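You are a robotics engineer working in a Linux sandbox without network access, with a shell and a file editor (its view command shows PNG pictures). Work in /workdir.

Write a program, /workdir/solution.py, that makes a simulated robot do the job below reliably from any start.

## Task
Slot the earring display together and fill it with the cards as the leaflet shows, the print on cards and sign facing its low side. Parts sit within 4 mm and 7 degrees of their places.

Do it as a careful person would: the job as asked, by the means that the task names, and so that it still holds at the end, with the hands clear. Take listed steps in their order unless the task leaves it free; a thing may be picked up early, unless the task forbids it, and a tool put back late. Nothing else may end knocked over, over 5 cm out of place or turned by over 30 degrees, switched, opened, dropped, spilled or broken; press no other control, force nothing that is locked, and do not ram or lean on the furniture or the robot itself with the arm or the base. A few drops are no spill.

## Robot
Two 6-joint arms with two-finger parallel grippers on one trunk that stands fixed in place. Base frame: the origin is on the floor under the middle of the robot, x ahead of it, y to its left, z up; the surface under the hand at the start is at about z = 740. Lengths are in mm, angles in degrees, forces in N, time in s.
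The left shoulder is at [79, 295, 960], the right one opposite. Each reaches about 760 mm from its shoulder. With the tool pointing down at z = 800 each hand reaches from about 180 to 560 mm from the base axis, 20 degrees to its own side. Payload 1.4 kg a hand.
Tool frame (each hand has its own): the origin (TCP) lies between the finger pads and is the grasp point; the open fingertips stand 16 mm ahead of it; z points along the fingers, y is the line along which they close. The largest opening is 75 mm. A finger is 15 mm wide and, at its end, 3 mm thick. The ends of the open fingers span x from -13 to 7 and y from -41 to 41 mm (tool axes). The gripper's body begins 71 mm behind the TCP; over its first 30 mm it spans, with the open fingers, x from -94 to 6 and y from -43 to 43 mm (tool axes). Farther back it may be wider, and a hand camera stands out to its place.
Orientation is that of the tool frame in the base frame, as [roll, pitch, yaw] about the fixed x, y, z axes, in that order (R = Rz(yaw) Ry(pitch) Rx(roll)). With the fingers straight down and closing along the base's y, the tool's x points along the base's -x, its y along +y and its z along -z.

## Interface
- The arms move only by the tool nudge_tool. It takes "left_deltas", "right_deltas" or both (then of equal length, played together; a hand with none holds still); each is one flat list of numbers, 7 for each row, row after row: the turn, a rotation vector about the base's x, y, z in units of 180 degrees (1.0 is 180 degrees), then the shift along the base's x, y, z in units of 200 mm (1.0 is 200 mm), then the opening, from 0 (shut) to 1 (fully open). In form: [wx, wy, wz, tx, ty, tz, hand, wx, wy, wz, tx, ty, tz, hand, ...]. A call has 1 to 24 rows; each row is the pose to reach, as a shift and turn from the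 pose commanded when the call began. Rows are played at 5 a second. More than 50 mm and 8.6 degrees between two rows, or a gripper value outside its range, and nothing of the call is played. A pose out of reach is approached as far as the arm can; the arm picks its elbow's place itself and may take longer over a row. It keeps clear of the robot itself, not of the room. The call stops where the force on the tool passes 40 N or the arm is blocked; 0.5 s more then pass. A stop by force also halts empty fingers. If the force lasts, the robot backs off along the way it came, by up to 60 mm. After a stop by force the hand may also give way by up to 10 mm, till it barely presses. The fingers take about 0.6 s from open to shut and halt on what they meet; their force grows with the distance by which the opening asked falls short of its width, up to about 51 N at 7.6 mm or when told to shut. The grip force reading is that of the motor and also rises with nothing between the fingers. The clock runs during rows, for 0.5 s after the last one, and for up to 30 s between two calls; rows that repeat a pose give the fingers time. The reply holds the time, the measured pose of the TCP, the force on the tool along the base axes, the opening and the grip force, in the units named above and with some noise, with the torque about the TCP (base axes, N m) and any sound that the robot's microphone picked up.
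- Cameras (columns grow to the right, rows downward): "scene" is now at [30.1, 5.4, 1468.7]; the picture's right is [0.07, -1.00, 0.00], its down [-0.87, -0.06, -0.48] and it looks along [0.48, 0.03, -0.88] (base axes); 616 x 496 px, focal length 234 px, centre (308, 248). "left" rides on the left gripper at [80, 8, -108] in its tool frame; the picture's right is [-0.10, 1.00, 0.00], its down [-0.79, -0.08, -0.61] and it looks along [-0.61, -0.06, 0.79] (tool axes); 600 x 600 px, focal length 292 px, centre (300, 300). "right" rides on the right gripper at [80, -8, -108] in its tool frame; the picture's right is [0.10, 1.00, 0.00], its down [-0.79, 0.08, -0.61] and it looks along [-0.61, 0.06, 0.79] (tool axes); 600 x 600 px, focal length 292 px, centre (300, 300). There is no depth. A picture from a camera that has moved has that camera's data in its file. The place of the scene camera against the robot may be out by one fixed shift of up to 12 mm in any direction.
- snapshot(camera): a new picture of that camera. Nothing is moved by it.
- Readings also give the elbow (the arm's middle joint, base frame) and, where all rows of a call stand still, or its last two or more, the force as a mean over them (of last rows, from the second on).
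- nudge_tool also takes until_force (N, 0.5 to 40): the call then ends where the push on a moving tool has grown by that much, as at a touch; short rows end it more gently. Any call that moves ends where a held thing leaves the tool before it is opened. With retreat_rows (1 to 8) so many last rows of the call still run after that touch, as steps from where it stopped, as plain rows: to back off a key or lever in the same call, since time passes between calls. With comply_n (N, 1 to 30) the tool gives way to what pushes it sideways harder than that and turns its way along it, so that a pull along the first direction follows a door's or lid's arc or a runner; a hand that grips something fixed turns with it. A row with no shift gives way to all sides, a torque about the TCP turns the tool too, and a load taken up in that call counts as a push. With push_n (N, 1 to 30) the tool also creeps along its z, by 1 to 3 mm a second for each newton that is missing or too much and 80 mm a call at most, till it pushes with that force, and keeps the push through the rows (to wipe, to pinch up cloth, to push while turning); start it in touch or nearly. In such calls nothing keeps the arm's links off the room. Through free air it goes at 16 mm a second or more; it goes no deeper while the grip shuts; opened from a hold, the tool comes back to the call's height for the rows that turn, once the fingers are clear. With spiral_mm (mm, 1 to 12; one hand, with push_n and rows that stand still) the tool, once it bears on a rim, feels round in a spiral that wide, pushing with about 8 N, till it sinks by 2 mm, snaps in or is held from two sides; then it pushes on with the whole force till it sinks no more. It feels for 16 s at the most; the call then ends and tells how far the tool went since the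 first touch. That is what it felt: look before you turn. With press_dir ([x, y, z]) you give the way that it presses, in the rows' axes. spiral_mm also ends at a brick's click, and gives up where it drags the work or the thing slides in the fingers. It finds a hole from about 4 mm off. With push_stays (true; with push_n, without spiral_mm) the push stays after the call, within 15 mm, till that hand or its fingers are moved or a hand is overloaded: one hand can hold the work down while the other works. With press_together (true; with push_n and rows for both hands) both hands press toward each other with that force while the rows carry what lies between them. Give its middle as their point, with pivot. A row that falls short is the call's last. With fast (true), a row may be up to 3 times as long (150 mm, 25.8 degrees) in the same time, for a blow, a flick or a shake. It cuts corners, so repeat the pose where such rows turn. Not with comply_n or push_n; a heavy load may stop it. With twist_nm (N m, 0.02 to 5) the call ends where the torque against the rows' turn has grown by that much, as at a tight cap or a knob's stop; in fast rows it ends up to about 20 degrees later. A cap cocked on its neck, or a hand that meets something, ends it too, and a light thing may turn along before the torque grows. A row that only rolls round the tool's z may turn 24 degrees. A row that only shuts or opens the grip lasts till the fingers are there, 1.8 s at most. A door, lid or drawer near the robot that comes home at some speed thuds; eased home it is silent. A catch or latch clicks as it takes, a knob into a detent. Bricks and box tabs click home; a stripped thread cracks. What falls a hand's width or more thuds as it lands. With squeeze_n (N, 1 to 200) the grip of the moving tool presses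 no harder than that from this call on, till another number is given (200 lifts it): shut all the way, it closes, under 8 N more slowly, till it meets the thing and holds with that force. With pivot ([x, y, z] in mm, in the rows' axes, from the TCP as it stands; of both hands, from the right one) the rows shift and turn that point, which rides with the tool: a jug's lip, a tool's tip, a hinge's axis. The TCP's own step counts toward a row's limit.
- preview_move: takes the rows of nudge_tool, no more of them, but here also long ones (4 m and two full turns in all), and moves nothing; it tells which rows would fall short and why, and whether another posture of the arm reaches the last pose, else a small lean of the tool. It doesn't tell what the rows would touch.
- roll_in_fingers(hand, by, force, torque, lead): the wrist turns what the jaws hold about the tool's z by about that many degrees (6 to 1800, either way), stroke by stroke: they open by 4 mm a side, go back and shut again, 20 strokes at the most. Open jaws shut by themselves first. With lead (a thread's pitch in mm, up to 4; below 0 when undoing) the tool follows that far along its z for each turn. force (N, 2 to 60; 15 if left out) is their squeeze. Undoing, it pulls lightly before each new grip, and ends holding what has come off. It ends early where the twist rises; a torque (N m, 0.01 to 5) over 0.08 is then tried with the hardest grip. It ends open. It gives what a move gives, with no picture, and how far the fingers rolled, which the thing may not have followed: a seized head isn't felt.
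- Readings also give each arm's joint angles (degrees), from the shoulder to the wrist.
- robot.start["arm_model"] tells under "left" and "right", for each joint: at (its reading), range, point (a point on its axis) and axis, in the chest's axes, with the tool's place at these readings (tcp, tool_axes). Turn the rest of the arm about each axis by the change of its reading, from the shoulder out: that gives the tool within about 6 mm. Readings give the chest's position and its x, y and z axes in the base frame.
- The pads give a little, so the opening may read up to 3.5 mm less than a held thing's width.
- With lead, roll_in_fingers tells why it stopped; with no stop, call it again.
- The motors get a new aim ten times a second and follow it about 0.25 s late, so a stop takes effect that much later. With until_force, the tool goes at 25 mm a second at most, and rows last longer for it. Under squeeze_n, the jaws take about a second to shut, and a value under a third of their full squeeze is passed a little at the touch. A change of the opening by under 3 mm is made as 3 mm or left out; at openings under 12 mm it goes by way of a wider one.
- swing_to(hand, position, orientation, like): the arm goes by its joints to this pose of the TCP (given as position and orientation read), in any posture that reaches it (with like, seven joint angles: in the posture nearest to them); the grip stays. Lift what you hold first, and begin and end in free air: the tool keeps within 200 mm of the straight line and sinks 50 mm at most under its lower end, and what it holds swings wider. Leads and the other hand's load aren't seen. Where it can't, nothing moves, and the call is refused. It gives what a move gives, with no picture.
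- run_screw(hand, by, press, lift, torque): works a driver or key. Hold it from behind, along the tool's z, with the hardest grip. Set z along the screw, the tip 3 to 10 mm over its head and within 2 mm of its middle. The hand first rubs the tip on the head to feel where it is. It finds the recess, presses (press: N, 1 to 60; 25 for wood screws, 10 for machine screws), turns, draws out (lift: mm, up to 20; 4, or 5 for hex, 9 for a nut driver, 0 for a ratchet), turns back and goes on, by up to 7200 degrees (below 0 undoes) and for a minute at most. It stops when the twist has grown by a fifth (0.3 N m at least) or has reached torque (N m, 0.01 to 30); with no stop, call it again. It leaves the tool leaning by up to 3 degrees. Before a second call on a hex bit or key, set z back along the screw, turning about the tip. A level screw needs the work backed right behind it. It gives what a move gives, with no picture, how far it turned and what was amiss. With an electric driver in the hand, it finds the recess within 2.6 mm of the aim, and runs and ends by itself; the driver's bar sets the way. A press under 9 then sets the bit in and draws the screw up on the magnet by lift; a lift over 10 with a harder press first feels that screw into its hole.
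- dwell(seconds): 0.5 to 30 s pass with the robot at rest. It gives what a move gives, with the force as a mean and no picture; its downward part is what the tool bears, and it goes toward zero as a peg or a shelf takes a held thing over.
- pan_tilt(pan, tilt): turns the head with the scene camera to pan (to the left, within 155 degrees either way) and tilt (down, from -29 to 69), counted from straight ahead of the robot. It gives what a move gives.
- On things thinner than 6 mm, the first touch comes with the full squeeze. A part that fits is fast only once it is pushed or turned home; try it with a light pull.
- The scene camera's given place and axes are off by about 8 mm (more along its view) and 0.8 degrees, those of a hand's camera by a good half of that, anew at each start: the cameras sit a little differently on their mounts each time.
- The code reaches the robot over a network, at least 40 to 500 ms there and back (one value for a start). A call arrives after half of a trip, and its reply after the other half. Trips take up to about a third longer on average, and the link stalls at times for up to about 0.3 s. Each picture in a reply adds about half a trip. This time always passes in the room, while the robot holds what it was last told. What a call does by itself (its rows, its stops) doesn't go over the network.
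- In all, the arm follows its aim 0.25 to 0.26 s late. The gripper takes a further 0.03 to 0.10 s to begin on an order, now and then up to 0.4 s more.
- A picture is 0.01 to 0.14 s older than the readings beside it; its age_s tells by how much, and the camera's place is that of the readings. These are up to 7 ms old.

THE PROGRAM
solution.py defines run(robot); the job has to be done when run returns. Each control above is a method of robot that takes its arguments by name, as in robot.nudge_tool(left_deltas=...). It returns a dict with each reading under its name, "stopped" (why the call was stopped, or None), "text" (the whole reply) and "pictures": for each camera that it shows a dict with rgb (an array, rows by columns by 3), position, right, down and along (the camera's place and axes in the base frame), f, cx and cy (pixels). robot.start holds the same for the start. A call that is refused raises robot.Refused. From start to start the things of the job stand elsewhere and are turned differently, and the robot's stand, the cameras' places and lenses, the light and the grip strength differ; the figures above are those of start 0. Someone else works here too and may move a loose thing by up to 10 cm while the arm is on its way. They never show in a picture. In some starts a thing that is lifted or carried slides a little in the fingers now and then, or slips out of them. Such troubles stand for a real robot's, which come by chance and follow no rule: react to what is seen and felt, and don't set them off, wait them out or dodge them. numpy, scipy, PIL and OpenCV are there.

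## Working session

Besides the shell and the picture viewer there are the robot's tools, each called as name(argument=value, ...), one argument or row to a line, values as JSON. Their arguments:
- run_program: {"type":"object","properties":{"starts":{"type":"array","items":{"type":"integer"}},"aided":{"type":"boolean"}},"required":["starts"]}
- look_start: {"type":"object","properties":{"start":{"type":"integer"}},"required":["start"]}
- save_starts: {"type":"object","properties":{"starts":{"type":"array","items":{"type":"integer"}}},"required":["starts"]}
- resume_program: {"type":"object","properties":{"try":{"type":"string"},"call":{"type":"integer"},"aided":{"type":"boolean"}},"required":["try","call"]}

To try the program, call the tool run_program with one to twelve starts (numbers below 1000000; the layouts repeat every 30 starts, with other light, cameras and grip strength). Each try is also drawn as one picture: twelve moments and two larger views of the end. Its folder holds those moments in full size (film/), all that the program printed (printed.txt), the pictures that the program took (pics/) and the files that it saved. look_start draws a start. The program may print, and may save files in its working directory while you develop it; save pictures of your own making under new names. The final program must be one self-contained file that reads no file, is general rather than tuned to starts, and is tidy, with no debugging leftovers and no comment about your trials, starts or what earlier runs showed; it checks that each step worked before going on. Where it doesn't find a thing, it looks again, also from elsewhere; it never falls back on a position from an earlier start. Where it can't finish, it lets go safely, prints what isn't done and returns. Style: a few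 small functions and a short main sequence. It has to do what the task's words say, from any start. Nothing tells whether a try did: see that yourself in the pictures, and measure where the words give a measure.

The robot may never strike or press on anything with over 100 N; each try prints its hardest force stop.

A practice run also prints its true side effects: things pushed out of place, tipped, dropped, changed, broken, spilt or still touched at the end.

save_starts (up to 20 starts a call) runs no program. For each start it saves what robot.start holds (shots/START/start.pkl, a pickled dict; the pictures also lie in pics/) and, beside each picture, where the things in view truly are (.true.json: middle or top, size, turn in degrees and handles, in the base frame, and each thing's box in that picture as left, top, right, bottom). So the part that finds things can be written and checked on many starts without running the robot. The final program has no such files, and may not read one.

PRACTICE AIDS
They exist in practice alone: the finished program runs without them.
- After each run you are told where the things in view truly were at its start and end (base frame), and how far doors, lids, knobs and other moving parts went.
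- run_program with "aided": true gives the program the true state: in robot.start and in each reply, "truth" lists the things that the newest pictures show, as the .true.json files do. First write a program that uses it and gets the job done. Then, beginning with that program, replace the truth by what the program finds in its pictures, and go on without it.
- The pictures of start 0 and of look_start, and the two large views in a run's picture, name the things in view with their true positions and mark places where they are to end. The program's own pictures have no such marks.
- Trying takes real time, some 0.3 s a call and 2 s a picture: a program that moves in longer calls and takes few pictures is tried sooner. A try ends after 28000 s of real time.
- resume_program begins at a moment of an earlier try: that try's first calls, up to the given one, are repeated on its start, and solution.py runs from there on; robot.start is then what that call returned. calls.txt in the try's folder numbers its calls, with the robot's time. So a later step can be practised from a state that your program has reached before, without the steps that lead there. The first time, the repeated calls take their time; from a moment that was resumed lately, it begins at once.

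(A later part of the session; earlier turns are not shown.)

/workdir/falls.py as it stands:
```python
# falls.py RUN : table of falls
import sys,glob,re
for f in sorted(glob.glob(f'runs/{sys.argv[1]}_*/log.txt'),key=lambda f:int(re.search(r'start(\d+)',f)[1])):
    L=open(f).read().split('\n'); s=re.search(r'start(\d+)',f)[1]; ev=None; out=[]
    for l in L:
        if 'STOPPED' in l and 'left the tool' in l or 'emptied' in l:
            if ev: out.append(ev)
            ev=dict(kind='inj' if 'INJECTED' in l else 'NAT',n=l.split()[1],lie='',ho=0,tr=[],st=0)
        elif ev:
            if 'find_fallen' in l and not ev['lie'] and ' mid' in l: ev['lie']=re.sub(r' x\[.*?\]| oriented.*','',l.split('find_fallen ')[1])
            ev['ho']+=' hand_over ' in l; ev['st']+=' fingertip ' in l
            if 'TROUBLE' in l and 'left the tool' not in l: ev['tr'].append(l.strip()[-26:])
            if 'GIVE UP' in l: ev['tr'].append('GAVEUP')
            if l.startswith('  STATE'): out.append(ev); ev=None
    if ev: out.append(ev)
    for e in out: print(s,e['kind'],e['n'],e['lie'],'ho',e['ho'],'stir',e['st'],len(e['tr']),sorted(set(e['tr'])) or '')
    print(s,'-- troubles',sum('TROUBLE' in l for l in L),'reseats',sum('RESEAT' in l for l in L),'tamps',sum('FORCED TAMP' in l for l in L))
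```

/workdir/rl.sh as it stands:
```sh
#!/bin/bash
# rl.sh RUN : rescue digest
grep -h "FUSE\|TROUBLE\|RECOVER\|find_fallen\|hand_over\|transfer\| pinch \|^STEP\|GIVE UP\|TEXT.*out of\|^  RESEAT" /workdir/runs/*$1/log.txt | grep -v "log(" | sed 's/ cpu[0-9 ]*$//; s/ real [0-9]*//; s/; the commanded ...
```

run_program(
  starts=[100,93,95,98,104,106,111,102,103,109,113,118],
)

```text
start 100: the program ran to its end; ended at 1832 s after 1106 calls; force stops 0; side effects: none; picture: runs/041_start100/film.png
truly, at the start (base frame, mm): display base middle [473.0, -74.0, 751.0], turned 163.0 degrees; stepped side middle [409.0, -331.0, 834.0], turned -95.0 degrees; stepped side middle [404.0, -383.0, 834.0], turned -95.0 degrees; slotted rail middle [246.0, 110.0, 749.0], turned -97.0 degrees; slotted rail middle [237.0, -176.0, 749.0], turned -94.0 degrees; slotted rail middle [302.0, 99.0, 749.0], turned -94.0 degrees; green earring card middle [452.0, 186.0, 775.0], turned -99.0 degrees; green earring card middle [405.0, 260.0, 775.0], turned -99.0 degrees; green earring card middle [499.0, 112.0, 775.0], turned -99.0 degrees; yellow earring card middle [384.0, 130.0, 775.0], turned -99.0 degrees; yellow earring card middle [520.0, 242.0, 775.0], turned -99.0 degrees; yellow earring card middle [462.0, 251.0, 775.0], turned -99.0 degrees; red earring card middle [509.0, 177.0, 775.0], turned -99.0 degrees; red earring card middle [442.0, 121.0, 775.0], turned -99.0 degrees; red earring card middle [395.0, 195.0, 775.0], turned -99.0 degrees; blue sign middle [413.0, -279.0, 768.0], turned 175.0 degrees
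truly, at the end (base frame, mm): display base middle [425.0, -102.0, 751.0], turned 88.0 degrees; stepped side middle [428.0, -4.0, 836.0], turned -92.0 degrees; stepped side middle [422.0, -202.0, 836.0], turned -92.0 degrees; slotted rail middle [461.0, -104.0, 841.0], turned -92.0 degrees; slotted rail middle [417.0, -102.0, 811.0], turned -92.0 degrees; slotted rail middle [373.0, -100.0, 781.0], turned -91.0 degrees; green earring card middle [367.0, -162.0, 809.0], turned -91.0 degrees; green earring card middle [371.0, -38.0, 809.0], turned -91.0 degrees; green earring card middle [370.0, -100.0, 809.0], turned -91.0 degrees; yellow earring card middle [411.0, -164.0, 839.0], turned -92.0 degrees; yellow earring card middle [415.0, -101.0, 839.0], turned -92.0 degrees; yellow earring card middle [415.0, -39.0, 839.0], turned -92.0 degrees; red earring card middle [459.0, -41.0, 869.0], turned -92.0 degrees; red earring card middle [459.0, -165.0, 869.0], turned -92.0 degrees; red earring card middle [461.0, -104.0, 869.0], turned -92.0 degrees; blue sign middle [487.0, -104.0, 932.0], turned -92.0 degrees
done t 1831 real 2609 []

start 93: the program ran to its end; ended at 1631 s after 983 calls; force stops 0; side effects: none; picture: runs/041_start93/film.png
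truly, at the start (base frame, mm): display base middle [488.0, 23.0, 751.0], turned 149.0 degrees; stepped side middle [354.0, -226.0, 834.0], turned -99.0 degrees; stepped side middle [346.0, -277.0, 834.0], turned -99.0 degrees; slotted rail middle [249.0, 292.0, 749.0], turned -84.0 degrees; slotted rail middle [250.0, 38.0, 749.0], turned -79.0 degrees; slotted rail middle [317.0, 236.0, 749.0], turned -89.0 degrees; green earring card middle [444.0, 298.0, 775.0], turned -78.0 degrees; green earring card middle [374.0, 351.0, 775.0], turned -78.0 degrees; green earring card middle [515.0, 246.0, 775.0], turned -78.0 degrees; yellow earring card middle [401.0, 222.0, 775.0], turned -78.0 degrees; yellow earring card middle [488.0, 375.0, 775.0], turned -78.0 degrees; yellow earring card middle [431.0, 363.0, 775.0], turned -78.0 degrees; red earring card middle [501.0, 310.0, 775.0], turned -78.0 degrees; red earring card middle [458.0, 234.0, 775.0], turned -78.0 degrees; red earring card middle [388.0, 287.0, 775.0], turned -78.0 degrees; blue sign middle [362.0, -175.0, 768.0], turned 171.0 degrees
truly, at the end (base frame, mm): display base middle [395.0, -18.0, 751.0], turned 92.0 degrees; stepped side middle [392.0, 82.0, 836.0], turned -88.0 degrees; stepped side middle [398.0, -116.0, 836.0], turned -88.0 degrees; slotted rail middle [343.0, -19.0, 782.0], turned 91.0 degrees; slotted rail middle [431.0, -16.0, 841.0], turned -88.0 degrees; slotted rail middle [387.0, -18.0, 811.0], turned -88.0 degrees; green earring card middle [339.0, -19.0, 809.0], turned -89.0 degrees; green earring card middle [342.0, -81.0, 809.0], turned -89.0 degrees; green earring card middle [341.0, 43.0, 810.0], turned -89.0 degrees; yellow earring card middle [386.0, -79.0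, 839.0], turned -88.0 degrees; yellow earring card middle [382.0, 44.0, 839.0], turned -88.0 degrees; yellow earring card middle [385.0, -17.0, 839.0], turned -88.0 degrees; red earring card middle [428.0, -16.0, 869.0], turned -88.0 degrees; red earring card middle [426.0, 46.0, 869.0], turned -88.0 degrees; red earring card middle [429.0, -78.0, 869.0], turned -88.0 degrees; blue sign middle [457.0, -14.0, 932.0], turned -89.0 degrees
done t 1630 real 2194 []

start 95: the program ran to its end; ended at 2434 s after 1331 calls; force stops 0; side effects: none; picture: runs/041_start95/film.png
truly, at the start (base frame, mm): display base middle [461.0, -118.0, 751.0], turned 100.0 degrees; stepped side middle [390.0, -341.0, 834.0], turned -90.0 degrees; stepped side middle [390.0, -393.0, 834.0], turned -90.0 degrees; slotted rail middle [241.0, 178.0, 749.0], turned 86.0 degrees; slotted rail middle [301.0, -109.0, 749.0], turned -88.0 degrees; slotted rail middle [295.0, 272.0, 749.0], turned 94.0 degrees; green earring card middle [441.0, 136.0, 775.0], turned -88.0 degrees; green earring card middle [381.0, 200.0, 775.0], turned -88.0 degrees; green earring card middle [501.0, 72.0, 775.0], turned -88.0 degrees; yellow earring card middle [385.0, 68.0, 775.0], turned -88.0 degrees; yellow earring card middle [496.0, 204.0, 775.0], turned -88.0 degrees; yellow earring card middle [438.0, 202.0, 775.0], turned -88.0 degrees; red earring card middle [499.0, 138.0, 775.0], turned -88.0 degrees; red earring card middle [443.0, 70.0, 775.0], turned -88.0 degrees; red earring card middle [383.0, 134.0, 775.0], turned -88.0 degrees; blue sign middle [391.0, -289.0, 768.0], turned 180.0 degrees
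truly, at the end (base frame, mm): display base middle [329.0, -119.0, 751.0], turned 86.0 degrees; stepped side middle [337.0, -21.0, 836.0], turned -94.0 degrees; stepped side middle [322.0, -218.0, 836.0], turned -94.0 degrees; slotted rail middle [365.0, -122.0, 841.0], turned 86.0 degrees; slotted rail middle [322.0, -119.0, 811.0], turned -94.0 degrees; slotted rail middle [278.0, -116.0, 781.0], turned -94.0 degrees; green earring card middle [273.0, -116.0, 809.0], turned -94.0 degrees; green earring card middle [278.0, -54.0, 809.0], turned -94.0 degrees; green earring card middle [269.0, -177.0, 809.0], turned -94.0 degrees; yellow earring card middle [313.0, -180.0, 839.0], turned -94.0 degrees; yellow earring card middle [324.0, -56.0, 839.0], turned -94.0 degrees; yellow earring card middle [321.0, -118.0, 839.0], turned -94.0 degrees; red earring card middle [370.0, -60.0, 869.0], turned -94.0 degrees; red earring card middle [361.0, -184.0, 869.0], turned -94.0 degrees; red earring card middle [361.0, -122.0, 869.0], turned -94.0 degrees; blue sign middle [391.0, -123.0, 932.0], turned -94.0 degrees
done t 2434 real 3508 []

start 98: the program ran to its end; ended at 3268 s after 1911 calls; force stops 0; side effects: none; picture: runs/041_start98/film.png
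truly, at the start (base frame, mm): display base middle [504.0, -42.0, 751.0], turned 95.0 degrees; stepped side middle [480.0, -313.0, 834.0], turned -89.0 degrees; stepped side middle [481.0, -365.0, 834.0], turned -89.0 degrees; slotted rail middle [242.0, 145.0, 749.0], turned -103.0 degrees; slotted rail middle [223.0, -166.0, 749.0], turned -92.0 degrees; slotted rail middle [326.0, -112.0, 749.0], turned -70.0 degrees; green earring card middle [411.0, 213.0, 775.0], turned -104.0 degrees; green earring card middle [370.0, 291.0, 775.0], turned -104.0 degrees; green earring card middle [451.0, 135.0, 775.0], turned -104.0 degrees; yellow earring card middle [339.0, 163.0, 775.0], turned -104.0 degrees; yellow earring card middle [483.0, 264.0, 775.0], turned -104.0 degrees; yellow earring card middle [426.0, 277.0, 775.0], turned -104.0 degrees; red earring card middle [467.0, 199.0, 775.0], turned -104.0 degrees; red earring card middle [395.0, 149.0, 775.0], turned -104.0 degrees; red earring card middle [354.0, 227.0, 775.0], turned -104.0 degrees; blue sign middle [479.0, -261.0, 768.0], turned -179.0 degrees
truly, at the end (base frame, mm): display base middle [439.0, -20.0, 751.0], turned 80.0 degrees; stepped side middle [457.0, 77.0, 836.0], turned -100.0 degrees; stepped side middle [424.0, -120.0, 843.0], turned -100.0 degrees; slotted rail middle [233.0, -595.0, 754.0], turned 142.0 degrees; slotted rail middle [500.0, 439.0, 749.0], turned 15.0 degrees; slotted rail middle [476.0, -26.0, 843.0], turned -99.0 degrees; green earring card middle [411.0, 213.0, 775.0], turned -104.0 degrees; green earring card middle [370.0, 291.0, 775.0], turned -104.0 degrees; green earring card middle [451.0, 135.0, 775.0], turned -104.0 degrees; yellow earring card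 middle [339.0, 163.0, 775.0], turned -104.0 degrees; yellow earring card middle [483.0, 264.0, 775.0], turned -104.0 degrees; yellow earring card middle [426.0, 277.0, 775.0], turned -104.0 degrees; red earring card middle [467.0, 199.0, 775.0], turned -104.0 degrees; red earring card middle [395.0, 149.0, 775.0], turned -104.0 degrees; red earring card middle [354.0, 227.0, 775.0], turned -104.0 degrees; blue sign middle [479.0, -261.0, 768.0], turned -179.0 degrees
FAILED in 3 Trouble('the rail has fallen out of sight')

start 104: the program ran to its end; ended at 4523 s after 2117 calls; force stops 0; side effects: none; picture: runs/041_start104/film.png
truly, at the start (base frame, mm): display base middle [384.0, -53.0, 751.0], turned -89.0 degrees; stepped side middle [410.0, -308.0, 834.0], turned -112.0 degrees; stepped side middle [391.0, -357.0, 834.0], turned -112.0 degrees; slotted rail middle [274.0, 214.0, 749.0], turned 110.0 degrees; slotted rail middle [219.0, -28.0, 749.0], turned -94.0 degrees; slotted rail middle [578.0, -15.0, 749.0], turned 111.0 degrees; green earring card middle [426.0, 200.0, 775.0], turned -90.0 degrees; green earring card middle [368.0, 266.0, 775.0], turned -90.0 degrees; green earring card middle [484.0, 134.0, 775.0], turned -90.0 degrees; yellow earring card middle [368.0, 134.0, 775.0], turned -90.0 degrees; yellow earring card middle [484.0, 266.0, 775.0], turned -90.0 degrees; yellow earring card middle [426.0, 266.0, 775.0], turned -90.0 degrees; red earring card middle [484.0, 200.0, 775.0], turned -90.0 degrees; red earring card middle [426.0, 134.0, 775.0], turned -90.0 degrees; red earring card middle [368.0, 200.0, 775.0], turned -90.0 degrees; blue sign middle [429.0, -260.0, 768.0], turned 158.0 degrees
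truly, at the end (base frame, mm): 
FAILED in 4 Trouble('there is no good grip on the rail')

start 106: the program ran to its end; ended at 2410 s after 1248 calls; force stops 0; side effects: none; picture: runs/041_start106/film.png
truly, at the start (base frame, mm): display base middle [510.0, -66.0, 751.0], turned -83.0 degrees; stepped side middle [554.0, -296.0, 834.0], turned -89.0 degrees; stepped side middle [555.0, -348.0, 834.0], turned -89.0 degrees; slotted rail middle [301.0, 203.0, 749.0], turned -85.0 degrees; slotted rail middle [274.0, -43.0, 749.0], turned -83.0 degrees; slotted rail middle [348.0, 72.0, 749.0], turned -89.0 degrees; green earring card middle [542.0, 209.0, 775.0], turned -114.0 degrees; green earring card middle [517.0, 293.0, 775.0], turned -114.0 degrees; green earring card middle [568.0, 125.0, 775.0], turned -114.0 degrees; yellow earring card middle [462.0, 172.0, 775.0], turned -114.0 degrees; yellow earring card middle [622.0, 245.0, 775.0], turned -114.0 degrees; yellow earring card middle [569.0, 269.0, 775.0], turned -114.0 degrees; red earring card middle [595.0, 185.0, 775.0], turned -114.0 degrees; red earring card middle [515.0, 148.0, 775.0], turned -114.0 degrees; red earring card middle [489.0, 233.0, 775.0], turned -114.0 degrees; blue sign middle [553.0, -244.0, 768.0], turned -179.0 degrees
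truly, at the end (base frame, mm): display base middle [392.0, -71.0, 751.0], turned -91.0 degrees; stepped side middle [393.0, 28.0, 836.0], turned -91.0 degrees; stepped side middle [391.0, -171.0, 836.0], turned -91.0 degrees; slotted rail middle [428.0, -72.0, 841.0], turned -91.0 degrees; slotted rail middle [384.0, -71.0, 811.0], turned -91.0 degrees; slotted rail middle [340.0, -71.0, 781.0], turned -91.0 degrees; green earring card middle [336.0, -70.0, 809.0], turned -91.0 degrees; green earring card middle [337.0, -9.0, 809.0], turned -91.0 degrees; green earring card middle [335.0, -132.0, 809.0], turned -91.0 degrees; yellow earring card middle [379.0, -133.0, 839.0], turned -91.0 degrees; yellow earring card middle [381.0, -9.0, 839.0], turned -91.0 degrees; yellow earring card middle [380.0, -71.0, 839.0], turned -91.0 degrees; red earring card middle [426.0, -10.0, 869.0], turned -91.0 degrees; red earring card middle [425.0, -134.0, 869.0], turned -91.0 degrees; red earring card middle [424.0, -72.0, 869.0], turned -91.0 degrees; blue sign middle [454.0, -73.0, 932.0], turned -91.0 degrees
done t 2410 real 3136 []

start 111: the program ran to its end; ended at 2259 s after 1137 calls; force stops 0; side effects: none; picture: runs/041_start111/film.png
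truly, at the start (base frame, mm): display base middle [455.0, -122.0, 751.0], turned -8.0 degrees; stepped side middle [486.0, -381.0, 834.0], turned -84.0 degrees; stepped side middle [491.0, -433.0, 834.0], turned -84.0 degrees; slotted rail middle [223.0, 114.0, 749.0], turned 102.0 degrees; slotted rail middle [233.0, -169.0, 749.0], turned -94.0 degrees; slotted rail middle [287.0, 21.0, 749.0], turned -87.0 degrees; green earring card middle [408.0, 179.0, 775.0], turned -90.0 degrees; green earring card middle [350.0, 246.0, 775.0], turned -90.0 degrees; green earring card middle [465.0, 113.0, 775.0], turned -90.0 degrees; yellow earring card middle [349.0, 114.0, 775.0], turned -90.0 degrees; yellow earring card middle [466.0, 245.0, 775.0], turned -90.0 degrees; yellow earring card middle [408.0, 245.0, 775.0], turned -90.0 degrees; red earring card middle [466.0, 179.0, 775.0], turned -90.0 degrees; red earring card middle [407.0, 113.0, 775.0], turned -90.0 degrees; red earring card middle [350.0, 180.0, 775.0], turned -90.0 degrees; blue sign middle [481.0, -329.0, 768.0], turned -174.0 degrees
truly, at the end (base frame, mm): display base middle [404.0, -120.0, 751.0], turned -85.0 degrees; stepped side middle [395.0, -21.0, 836.0], turned -85.0 degrees; stepped side middle [414.0, -220.0, 836.0], turned -85.0 degrees; slotted rail middle [353.0, -126.0, 781.0], turned 95.0 degrees; slotted rail middle [397.0, -121.0, 811.0], turned -85.0 degrees; slotted rail middle [440.0, -117.0, 842.0], turned -85.0 degrees; green earring card middle [343.0, -64.0, 809.0], turned -85.0 degrees; green earring card middle [358.0, -187.0, 809.0], turned -85.0 degrees; green earring card middle [353.0, -125.0, 809.0], turned -85.0 degrees; yellow earring card middle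 [400.0, -182.0, 839.0], turned -85.0 degrees; yellow earring card middle [389.0, -59.0, 839.0], turned -85.0 degrees; yellow earring card middle [393.0, -121.0, 839.0], turned -85.0 degrees; red earring card middle [431.0, -55.0, 869.0], turned -85.0 degrees; red earring card middle [439.0, -117.0, 870.0], turned -85.0 degrees; red earring card middle [443.0, -179.0, 870.0], turned -85.0 degrees; blue sign middle [466.0, -113.0, 932.0], turned -85.0 degrees
done t 2258 real 3067 []

start 102: the program ran to its end; ended at 2394 s after 1341 calls; force stops 0; side effects: none; picture: runs/041_start102/film.png
truly, at the start (base frame, mm): display base middle [594.0, 80.0, 751.0], turned 169.0 degrees; stepped side middle [603.0, -145.0, 834.0], turned -84.0 degrees; stepped side middle [609.0, -196.0, 834.0], turned -84.0 degrees; slotted rail middle [336.0, 295.0, 749.0], turned -93.0 degrees; slotted rail middle [406.0, -186.0, 749.0], turned 88.0 degrees; slotted rail middle [390.0, 141.0, 749.0], turned -85.0 degrees; green earring card middle [511.0, 319.0, 775.0], turned -97.0 degrees; green earring card middle [461.0, 392.0, 775.0], turned -97.0 degrees; green earring card middle [560.0, 247.0, 775.0], turned -97.0 degrees; yellow earring card middle [445.0, 261.0, 775.0], turned -97.0 degrees; yellow earring card middle [577.0, 378.0, 775.0], turned -97.0 degrees; yellow earring card middle [519.0, 385.0, 775.0], turned -97.0 degrees; red earring card middle [568.0, 312.0, 775.0], turned -97.0 degrees; red earring card middle [503.0, 254.0, 775.0], turned -97.0 degrees; red earring card middle [453.0, 327.0, 775.0], turned -97.0 degrees; blue sign middle [597.0, -93.0, 768.0], turned -174.0 degrees
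truly, at the end (base frame, mm): display base middle [400.0, -1.0, 751.0], turned -97.0 degrees; stepped side middle [413.0, 97.0, 836.0], turned -97.0 degrees; stepped side middle [388.0, -99.0, 836.0], turned -97.0 degrees; slotted rail middle [349.0, 6.0, 781.0], turned 83.0 degrees; slotted rail middle [436.0, -5.0, 841.0], turned -97.0 degrees; slotted rail middle [393.0, 0.0, 811.0], turned -97.0 degrees; green earring card middle [345.0, 7.0, 809.0], turned -97.0 degrees; green earring card middle [353.0, 68.0, 809.0], turned -97.0 degrees; green earring card middle [337.0, -55.0, 809.0], turned -97.0 degrees; yellow earring card middle [381.0, -60.0, 839.0], turned -97.0 degrees; yellow earring card middle [389.0, 0.0, 839.0], turned -97.0 degrees; yellow earring card middle [396.0, 62.0, 839.0], turned -97.0 degrees; red earring card middle [432.0, -4.0, 869.0], turned -97.0 degrees; red earring card middle [426.0, -66.0, 869.0], turned -97.0 degrees; red earring card middle [441.0, 57.0, 869.0], turned -97.0 degrees; blue sign middle [462.0, -8.0, 932.0], turned -97.0 degrees
done t 2394 real 3480 []

start 103: the program ran to its end; ended at 2007 s after 1028 calls; force stops 0; side effects: none; picture: runs/041_start103/film.png
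truly, at the start (base frame, mm): display base middle [397.0, -9.0, 751.0], turned -22.0 degrees; stepped side middle [403.0, -247.0, 834.0], turned -81.0 degrees; stepped side middle [412.0, -298.0, 834.0], turned -81.0 degrees; slotted rail middle [396.0, 425.0, 749.0], turned -174.0 degrees; slotted rail middle [171.0, -57.0, 749.0], turned -89.0 degrees; slotted rail middle [232.0, 271.0, 749.0], turned 94.0 degrees; green earring card middle [368.0, 235.0, 775.0], turned -88.0 degrees; green earring card middle [307.0, 298.0, 775.0], turned -88.0 degrees; green earring card middle [428.0, 171.0, 775.0], turned -88.0 degrees; yellow earring card middle [312.0, 167.0, 775.0], turned -88.0 degrees; yellow earring card middle [423.0, 303.0, 775.0], turned -88.0 degrees; yellow earring card middle [365.0, 301.0, 775.0], turned -88.0 degrees; red earring card middle [426.0, 237.0, 775.0], turned -88.0 degrees; red earring card middle [370.0, 169.0, 775.0], turned -88.0 degrees; red earring card middle [310.0, 232.0, 775.0], turned -88.0 degrees; blue sign middle [395.0, -195.0, 768.0], turned -171.0 degrees
truly, at the end (base frame, mm): display base middle [373.0, -41.0, 751.0], turned -78.0 degrees; stepped side middle [353.0, 57.0, 836.0], turned -78.0 degrees; stepped side middle [393.0, -137.0, 836.0], turned -78.0 degrees; slotted rail middle [408.0, -33.0, 841.0], turned 102.0 degrees; slotted rail middle [322.0, -51.0, 781.0], turned -78.0 degrees; slotted rail middle [365.0, -42.0, 811.0], turned 102.0 degrees; green earring card middle [305.0, 9.0, 809.0], turned -78.0 degrees; green earring card middle [318.0, -52.0, 809.0], turned -78.0 degrees; green earring card middle [331.0, -112.0, 809.0], turned -78.0 degrees; yellow earring card middle [375.0,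 -103.0, 839.0], turned -78.0 degrees; yellow earring card middle [352.0, 18.0, 839.0], turned -78.0 degrees; yellow earring card middle [363.0, -42.0, 839.0], turned -78.0 degrees; red earring card middle [391.0, 27.0, 869.0], turned -78.0 degrees; red earring card middle [408.0, -33.0, 869.0], turned -78.0 degrees; red earring card middle [417.0, -95.0, 869.0], turned -78.0 degrees; blue sign middle [433.0, -26.0, 932.0], turned -78.0 degrees
done t 2006 real 2679 []

start 109: the program ran to its end; ended at 1775 s after 1027 calls; force stops 0; side effects: none; picture: runs/041_start109/film.png
truly, at the start (base frame, mm): display base middle [527.0, -130.0, 751.0], turned -147.0 degrees; stepped side middle [474.0, -379.0, 834.0], turned -91.0 degrees; stepped side middle [473.0, -431.0, 834.0], turned -91.0 degrees; slotted rail middle [315.0, 166.0, 749.0], turned 97.0 degrees; slotted rail middle [341.0, -155.0, 749.0], turned -85.0 degrees; slotted rail middle [400.0, 219.0, 749.0], turned 90.0 degrees; green earring card middle [543.0, 173.0, 775.0], turned -106.0 degrees; green earring card middle [505.0, 253.0, 775.0], turned -106.0 degrees; green earring card middle [581.0, 94.0, 775.0], turned -106.0 degrees; yellow earring card middle [469.0, 126.0, 775.0], turned -106.0 degrees; yellow earring card middle [616.0, 221.0, 775.0], turned -106.0 degrees; yellow earring card middle [561.0, 237.0, 775.0], turned -106.0 degrees; red earring card middle [599.0, 158.0, 775.0], turned -106.0 degrees; red earring card middle [525.0, 110.0, 775.0], turned -106.0 degrees; red earring card middle [487.0, 189.0, 775.0], turned -106.0 degrees; blue sign middle [475.0, -327.0, 768.0], turned 179.0 degrees
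truly, at the end (base frame, mm): display base middle [409.0, -89.0, 751.0], turned -95.0 degrees; stepped side middle [419.0, 12.0, 836.0], turned -95.0 degrees; stepped side middle [400.0, -186.0, 836.0], turned -95.0 degrees; slotted rail middle [401.0, -87.0, 811.0], turned 85.0 degrees; slotted rail middle [445.0, -91.0, 841.0], turned 85.0 degrees; slotted rail middle [358.0, -83.0, 781.0], turned -95.0 degrees; green earring card middle [360.0, -21.0, 809.0], turned -95.0 degrees; green earring card middle [354.0, -82.0, 809.0], turned -95.0 degrees; green earring card middle [349.0, -144.0, 809.0], turned -95.0 degrees; yellow earring card middle [393.0, -148.0, 839.0], turned -95.0 degrees; yellow earring card middle [403.0, -25.0, 839.0], turned -95.0 degrees; yellow earring card middle [397.0, -86.0, 839.0], turned -95.0 degrees; red earring card middle [443.0, -90.0, 869.0], turned -95.0 degrees; red earring card middle [447.0, -29.0, 869.0], turned -95.0 degrees; red earring card middle [436.0, -152.0, 869.0], turned -95.0 degrees; blue sign middle [471.0, -92.0, 932.0], turned -95.0 degrees
done t 1774 real 2349 []

start 113: the program ran to its end; ended at 1920 s after 1171 calls; force stops 0; side effects: none; picture: runs/041_start113/film.png
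truly, at the start (base frame, mm): display base middle [403.0, -82.0, 751.0], turned -177.0 degrees; stepped side middle [433.0, -387.0, 834.0], turned -91.0 degrees; stepped side middle [432.0, -439.0, 834.0], turned -91.0 degrees; slotted rail middle [198.0, 161.0, 749.0], turned -91.0 degrees; slotted rail middle [185.0, -142.0, 749.0], turned 80.0 degrees; slotted rail middle [246.0, 221.0, 749.0], turned 91.0 degrees; green earring card middle [383.0, 196.0, 775.0], turned -94.0 degrees; green earring card middle [330.0, 266.0, 775.0], turned -94.0 degrees; green earring card middle [436.0, 126.0, 775.0], turned -94.0 degrees; yellow earring card middle [320.0, 135.0, 775.0], turned -94.0 degrees; yellow earring card middle [446.0, 258.0, 775.0], turned -94.0 degrees; yellow earring card middle [388.0, 262.0, 775.0], turned -94.0 degrees; red earring card middle [441.0, 192.0, 775.0], turned -94.0 degrees; red earring card middle [378.0, 130.0, 775.0], turned -94.0 degrees; red earring card middle [325.0, 201.0, 775.0], turned -94.0 degrees; blue sign middle [434.0, -335.0, 768.0], turned 179.0 degrees
truly, at the end (base frame, mm): display base middle [401.0, -130.0, 751.0], turned 93.0 degrees; stepped side middle [396.0, -31.0, 836.0], turned -87.0 degrees; stepped side middle [406.0, -230.0, 836.0], turned -87.0 degrees; slotted rail middle [349.0, -133.0, 781.0], turned -87.0 degrees; slotted rail middle [393.0, -131.0, 811.0], turned -87.0 degrees; slotted rail middle [437.0, -129.0, 841.0], turned 93.0 degrees; green earring card middle [349.0, -196.0, 809.0], turned -87.0 degrees; green earring card middle [345.0, -133.0, 809.0], turned -87.0 degrees; green earring card middle [342.0, -71.0, 809.0], turned -87.0 degrees; yellow earring card middle [393.0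, -193.0, 839.0], turned -87.0 degrees; yellow earring card middle [390.0, -69.0, 839.0], turned -87.0 degrees; yellow earring card middle [390.0, -131.0, 839.0], turned -87.0 degrees; red earring card middle [430.0, -67.0, 869.0], turned -87.0 degrees; red earring card middle [433.0, -128.0, 869.0], turned -87.0 degrees; red earring card middle [440.0, -190.0, 869.0], turned -87.0 degrees; blue sign middle [463.0, -126.0, 932.0], turned -87.0 degrees
done t 1920 real 2782 []

start 118: the program ran to its end; ended at 1950 s after 1273 calls; force stops 0; side effects: none; picture: runs/041_start118/film.png
truly, at the start (base frame, mm): display base middle [475.0, 14.0, 751.0], turned -96.0 degrees; stepped side middle [489.0, -213.0, 834.0], turned -89.0 degrees; stepped side middle [490.0, -265.0, 834.0], turned -89.0 degrees; slotted rail middle [342.0, 126.0, 749.0], turned -90.0 degrees; slotted rail middle [289.0, 26.0, 749.0], turned -91.0 degrees; slotted rail middle [285.0, 338.0, 749.0], turned 85.0 degrees; green earring card middle [566.0, 296.0, 775.0], turned -73.0 degrees; green earring card middle [492.0, 342.0, 775.0], turned -73.0 degrees; green earring card middle [641.0, 250.0, 775.0], turned -73.0 degrees; yellow earring card middle [530.0, 216.0, 775.0], turned -73.0 degrees; yellow earring card middle [603.0, 376.0, 775.0], turned -73.0 degrees; yellow earring card middle [547.0, 359.0, 775.0], turned -73.0 degrees; red earring card middle [622.0, 313.0, 775.0], turned -73.0 degrees; red earring card middle [586.0, 233.0, 775.0], turned -73.0 degrees; red earring card middle [511.0, 279.0, 775.0], turned -73.0 degrees; blue sign middle [488.0, -161.0, 768.0], turned -179.0 degrees
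truly, at the end (base frame, mm): display base middle [350.0, 16.0, 751.0], turned -96.0 degrees; stepped side middle [361.0, 114.0, 836.0], turned -96.0 degrees; stepped side middle [339.0, -83.0, 836.0], turned -96.0 degrees; slotted rail middle [386.0, 12.0, 841.0], turned -96.0 degrees; slotted rail middle [342.0, 17.0, 811.0], turned -96.0 degrees; slotted rail middle [298.0, 22.0, 781.0], turned 84.0 degrees; green earring card middle [288.0, -39.0, 809.0], turned -96.0 degrees; green earring card middle [295.0, 22.0, 809.0], turned -96.0 degrees; green earring card middle [303.0, 84.0, 809.0], turned -96.0 degrees; yellow earring card middle [342.0, 17.0, 840.0], turned -96.0 degrees; yellow earring card middle [335.0, -45.0, 840.0], turned -96.0 degrees; yellow earring card middle [347.0, 79.0, 839.0], turned -96.0 degrees; red earring card middle [379.0, -49.0, 870.0], turned -96.0 degrees; red earring card middle [390.0, 74.0, 869.0], turned -96.0 degrees; red earring card middle [384.0, 13.0, 869.0], turned -96.0 degrees; blue sign middle [412.0, 9.0, 932.0], turned -96.0 degrees
done t 1949 real 2723 []
```

```bash
cd /workdir; python3 falls.py 041 | cut -c1-230; for s in 93 95 98 100 102 103 104 106 109 111 113 118; do grep -A12 "FORCED TAMP" runs/041_start$s/log.txt | grep -v " look \| go " | cut -c1-170 | head -7; done
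```

```text
93 -- troubles 0 reseats 2 tamps 1
95 -- troubles 0 reseats 6 tamps 1
98 -- troubles 14 reseats 9 tamps 0
100 NAT 958 green card mid[397.0 266.3 778.3] y[9.8 -1.5 1.4] z[-1.4 0.2 9.9] ho 0 stir 0 0 
100 -- troubles 1 reseats 4 tamps 0
102 -- troubles 2 reseats 3 tamps 0
103 -- troubles 0 reseats 2 tamps 1
104 -- troubles 12 reseats 4 tamps 1
106 NAT 51 rail mid[287.0 -38.9 749.8] y[-9.9 -1.1 -0.1] z[0.1 -0.0 -10.0] ho 2 stir 0 0 
106 NAT 546 rail mid[346.2 211.3 749.4] y[-9.9 -1.2 0.1] z[0.1 0.0 10.0] ho 0 stir 0 0 
106 -- troubles 2 reseats 1 tamps 0
109 -- troubles 0 reseats 0 tamps 1
111 NAT 413 rail mid[221.0 111.5 749.1] y[-9.7 -2.3 0.1] z[0.1 0.0 10.0] ho 0 stir 0 0 
111 -- troubles 1 reseats 2 tamps 1
113 -- troubles 0 reseats 3 tamps 1
118 -- troubles 1 reseats 7 tamps 1
  FORCED TAMP LEAN-0.7 side h-0.3 x-0.0 r0.0; side h-0.2 x-0.0 r-1.5; rail h1.8 x0.0 r-0.4; rail h2.1 x0.4 r0.1; rail h0.7 x0.7 r0.2;
 418 t752 fingertip rail right [436.6 -110.6 854.5] -> [436.6 -110.6 854.5] z-0.89
 431 t788 hover right n1 [0.5 -0.4 -0.3 0.0 0.1 -0.1]
   pressed [0.0 0.0 -7.0] -> [-0.9 0.8 -0.7] [0.9 0.2 -0.0] r-0.0 lean-0.3
  STATE LEAN-0.3 side h0.4 x0.2 r0.4; side h-0.5 x0.0 r-1.0; rail h-0.0 x0.0 r-0.0; rail h0.3 x0.5 r0.0; rail h2.0 x0.7 r0.2;
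STEP 4 set_cards call 440 t 797.9 real 1066 cpu 83
  FORCED TAMP LEAN0.8 side h-0.5 x0.1 r1.5; side h0.1 x-0.3 r0.0; rail h3.0 x-0.2 r0.3; rail h0.1 x-0.1 r-0.0; rail h1.1 x0.9 r0.3;
 654 t1225 fingertip rail right [323.4 -10.9 820.5] -> [323.4 -10.9 820.5] z-1.00
 670 t1275 hover right n2 [-0.5 0.2 -0.5 -0.1 -0.0 -0.0]
   pressed [-0.0 0.0 -7.0] -> [-0.6 0.1 0.1] [1.1 0.3 -0.1] r0.0 lean0.9
  STATE LEAN0.9 side h-0.2 x0.1 r1.8; side h0.5 x-0.1 r0.1; rail h3.0 x0.3 r0.5; rail h0.1 x0.2 r0.0; rail h1.2 x1.0 r0.1;
STEP 4 set_cards call 679 t 1286.8 real 1776 cpu 102
  FORCED TAMP LEAN-0.2 side h0.1 x0.2 r0.7; side h-0.5 x-0.2 r-1.1; rail h1.1 x-0.1 r1.0; rail h1.4 x0.3 r0.4; rail h0.5 x-0.3 r0.4;
 470 t998 fingertip rail right [301.7 53.0 790.5] -> [301.7 53.0 790.5] z-1.00
 482 t1031 hover right n1 [-0.5 0.0 -1.1 0.1 0.2 0.0]
   pressed [-0.0 0.0 -7.0] -> [-0.3 -0.3 0.2] [-0.2 0.1 0.8] r0.0 lean-0.5
  STATE LEAN-0.5 side h-0.3 x0.1 r0.5; side h-0.1 x0.1 r-1.5; rail h0.1 x0.3 r0.8; rail h0.2 x0.4 r0.2; rail h0.8 x-0.3 r0.0;
STEP 4 set_cards call 491 t 1042.1 real 1240 cpu 124
  FORCED TAMP LEAN0.7 side h0.5 x0.2 r1.9; side h0.4 x-0.3 r-0.5; rail h-0.2 x-0.7 r-0.2; rail h2.4 x-0.4 r-0.7; rail h0.5 x-0.4 r0.5;
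 476 t823 fingertip rail right [298.6 -142.9 790.2] -> [298.6 -142.9 790.2] z-1.00
 484 t837 hover right n1 [0.5 -1.0 1.2 0.1 -0.0 -0.0]
   pressed [-0.0 0.0 -7.0] -> [-0.4 -0.3 0.2] [0.1 0.5 -0.6] r0.3 lean0.4
  STATE LEAN0.4 side h0.0 x0.1 r1.0; side h0.3 x-0.2 r-0.2; rail h-0.1 x-0.2 r-0.9; rail h2.4 x-0.1 r-0.9; rail h0.2 x-0.1 r0.3;
STEP 4 set_cards call 493 t 847.6 real 1169 cpu 95
 493 t848 plan red card left [0.0 0.0 59.0] tilt20 flip0 lean0
  FORCED TAMP LEAN-0.4 side h-0.1 x-0.3 r0.4; side h-0.0 x-0.3 r-1.1; rail h0.0 x-0.1 r0.5; rail h1.1 x-0.5 r-0.2; rail h0.1 x-0.3 r0.0;
 389 t709 fingertip rail right [387.5 -180.5 820.8] -> [387.5 -180.5 820.8] z-1.00
 404 t753 hover right n1 [0.6 0.4 -0.5 -0.4 -0.0 0.1]
   pressed [-0.0 0.0 -7.0] -> [-0.9 0.1 0.8] [0.4 -0.1 -0.1] r0.1 lean-0.7
  STATE LEAN-0.7 side h0.1 x-0.3 r0.2; side h0.6 x-0.0 r-1.6; rail h-0.0 x0.1 r0.4; rail h0.8 x-0.3 r0.1; rail h0.2 x-0.2 r-0.6;
STEP 4 set_cards call 413 t 763.6 real 1016 cpu 79
  FORCED TAMP LEAN0.6 side h-0.1 x0.1 r0.8; side h-0.1 x-0.4 r0.3; rail h-0.2 x-0.5 r0.6; rail h0.4 x-0.4 r-0.0; rail h1.0 x1.0 r0.1;
 532 t1070 fingertip rail right [376.6 -16.3 820.5] -> [376.6 -16.3 820.5] z-1.00
 545 t1110 hover right n1 [-0.8 0.0 0.4 -0.0 -0.0 -0.2]
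   pressed [-0.0 0.0 -7.0] -> [-0.4 0.1 0.0] [0.2 -0.1 -0.8] r-0.2 lean0.7
  STATE LEAN0.7 side h-0.2 x0.1 r1.2; side h0.2 x-0.1 r0.2; rail h0.0 x-0.3 r0.1; rail h0.0 x-0.1 r-0.2; rail h0.4 x1.3 r-0.6;
STEP 4 set_cards call 554 t 1122.9 real 1434 cpu 109
  FORCED TAMP LEAN0.3 side h0.4 x0.1 r1.2; side h-0.0 x-0.3 r-0.5; rail h-0.1 x-0.6 r0.2; rail h-0.1 x-0.5 r0.3; rail h0.8 x0.6 r2.0;
 526 t890 fingertip rail right [451.2 -219.7 851.8] -> [451.2 -219.7 851.8] z-0.95
 537 t922 hover right n1 [0.2 0.8 -1.2 0.2 -0.1 -0.2]
   pressed [-0.0 0.0 -7.0] -> [-0.1 -0.6 -0.7] [1.3 0.5 -0.8] r-0.2 lean0.0
  STATE LEAN0.0 side h0.3 x0.3 r0.5; side h0.5 x0.1 r-0.5; rail h-0.7 x0.6 r-0.2; rail h5.3 x-2.1 r-0.9; rail h-0.1 x1.0 r1.9;
STEP 4 set_cards call 546 t 935.2 real 1258 cpu 121
  FORCED TAMP LEAN0.2 side h0.1 x-0.0 r0.9; side h0.3 x-0.0 r-0.5; rail h-0.2 x0.0 r0.6; rail h0.3 x0.2 r-0.2; rail h2.8 x0.1 r-0.6;
 630 t1007 fingertip rail left [401.8 113.0 853.8] -> [401.8 113.0 853.8] z-0.63
 643 t1044 hover left n1 [-0.1 -0.3 -0.4 -0.2 0.1 0.2]
   pressed [-0.0 0.0 -7.0] -> [-0.9 0.0 -0.7] [-0.2 -0.6 0.1] r-0.2 lean0.5
  STATE LEAN0.5 side h0.1 x0.0 r0.9; side h0.3 x0.3 r0.0; rail h0.1 x-0.6 r-0.2; rail h0.2 x-0.2 r-1.1; rail h1.9 x0.1 r-0.7;
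STEP 4 set_cards call 652 t 1056.1 real 1329 cpu 115
```

```bash
cd /workdir && ./rl.sh 041_start98 150 | head -70
```

```text
[0] [1] [2] [3] rs rs rs rs   TROUBLE the rail does not go in
R883 rs rs  949 t1431 pinch rail left False w19.4/18 F[-1.7 1.0 4.4]
rs rs  1011 t1538 pinch rail left True w17.5/18 F[0.3 0.0 1.7]
  TROUBLE the rail does not go in
R1350   TROUBLE the left arm fell short
 1370 t2037 transfer left goodFalse [0.0 -0.0 -2.0] tilt-180 flip0 q[-13.0, 13.0, 131.0, -60.0, -56.0, -96.0]
 1395 t2100 pinch rail right True w17.5/18 F[-1.0 0.2 0.0]
 1399 t2115 hand_over rail now right
 1407 t2138 transfer right goodTrue [-30.0 0.0 20.0] tilt28 flip0 q[34.0, 7.0, 151.0, -57.0, 42.0, -16.0]
 1428 t2186 pinch rail left True w17.5/18 F[0.9 1.2 1.1]
 1432 t2202 hand_over rail now left
rs  1451 t2243 pinch rail right True w17.5/18 F[-2.5 -2.0 -0.8]
[3]   TROUBLE the rail could not be taken
R1536   TROUBLE the rail has fallen out of sight
R1576   TROUBLE the rail has fallen out of sight
R1617   TROUBLE the rail has fallen out of sight
R1657   TROUBLE the rail has fallen out of sight
R1697   TROUBLE the rail has fallen out of sight
R1735   TROUBLE the rail has fallen out of sight
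R1776   TROUBLE the rail has fallen out of sight
R1814   TROUBLE the rail has fallen out of sight
R1854   TROUBLE no way to look at the rail
  TROUBLE the rail has fallen out of sight
    self.find_fallen(part)
  File "solution.py", line 1866, in find_fallen
GIVE UP
```

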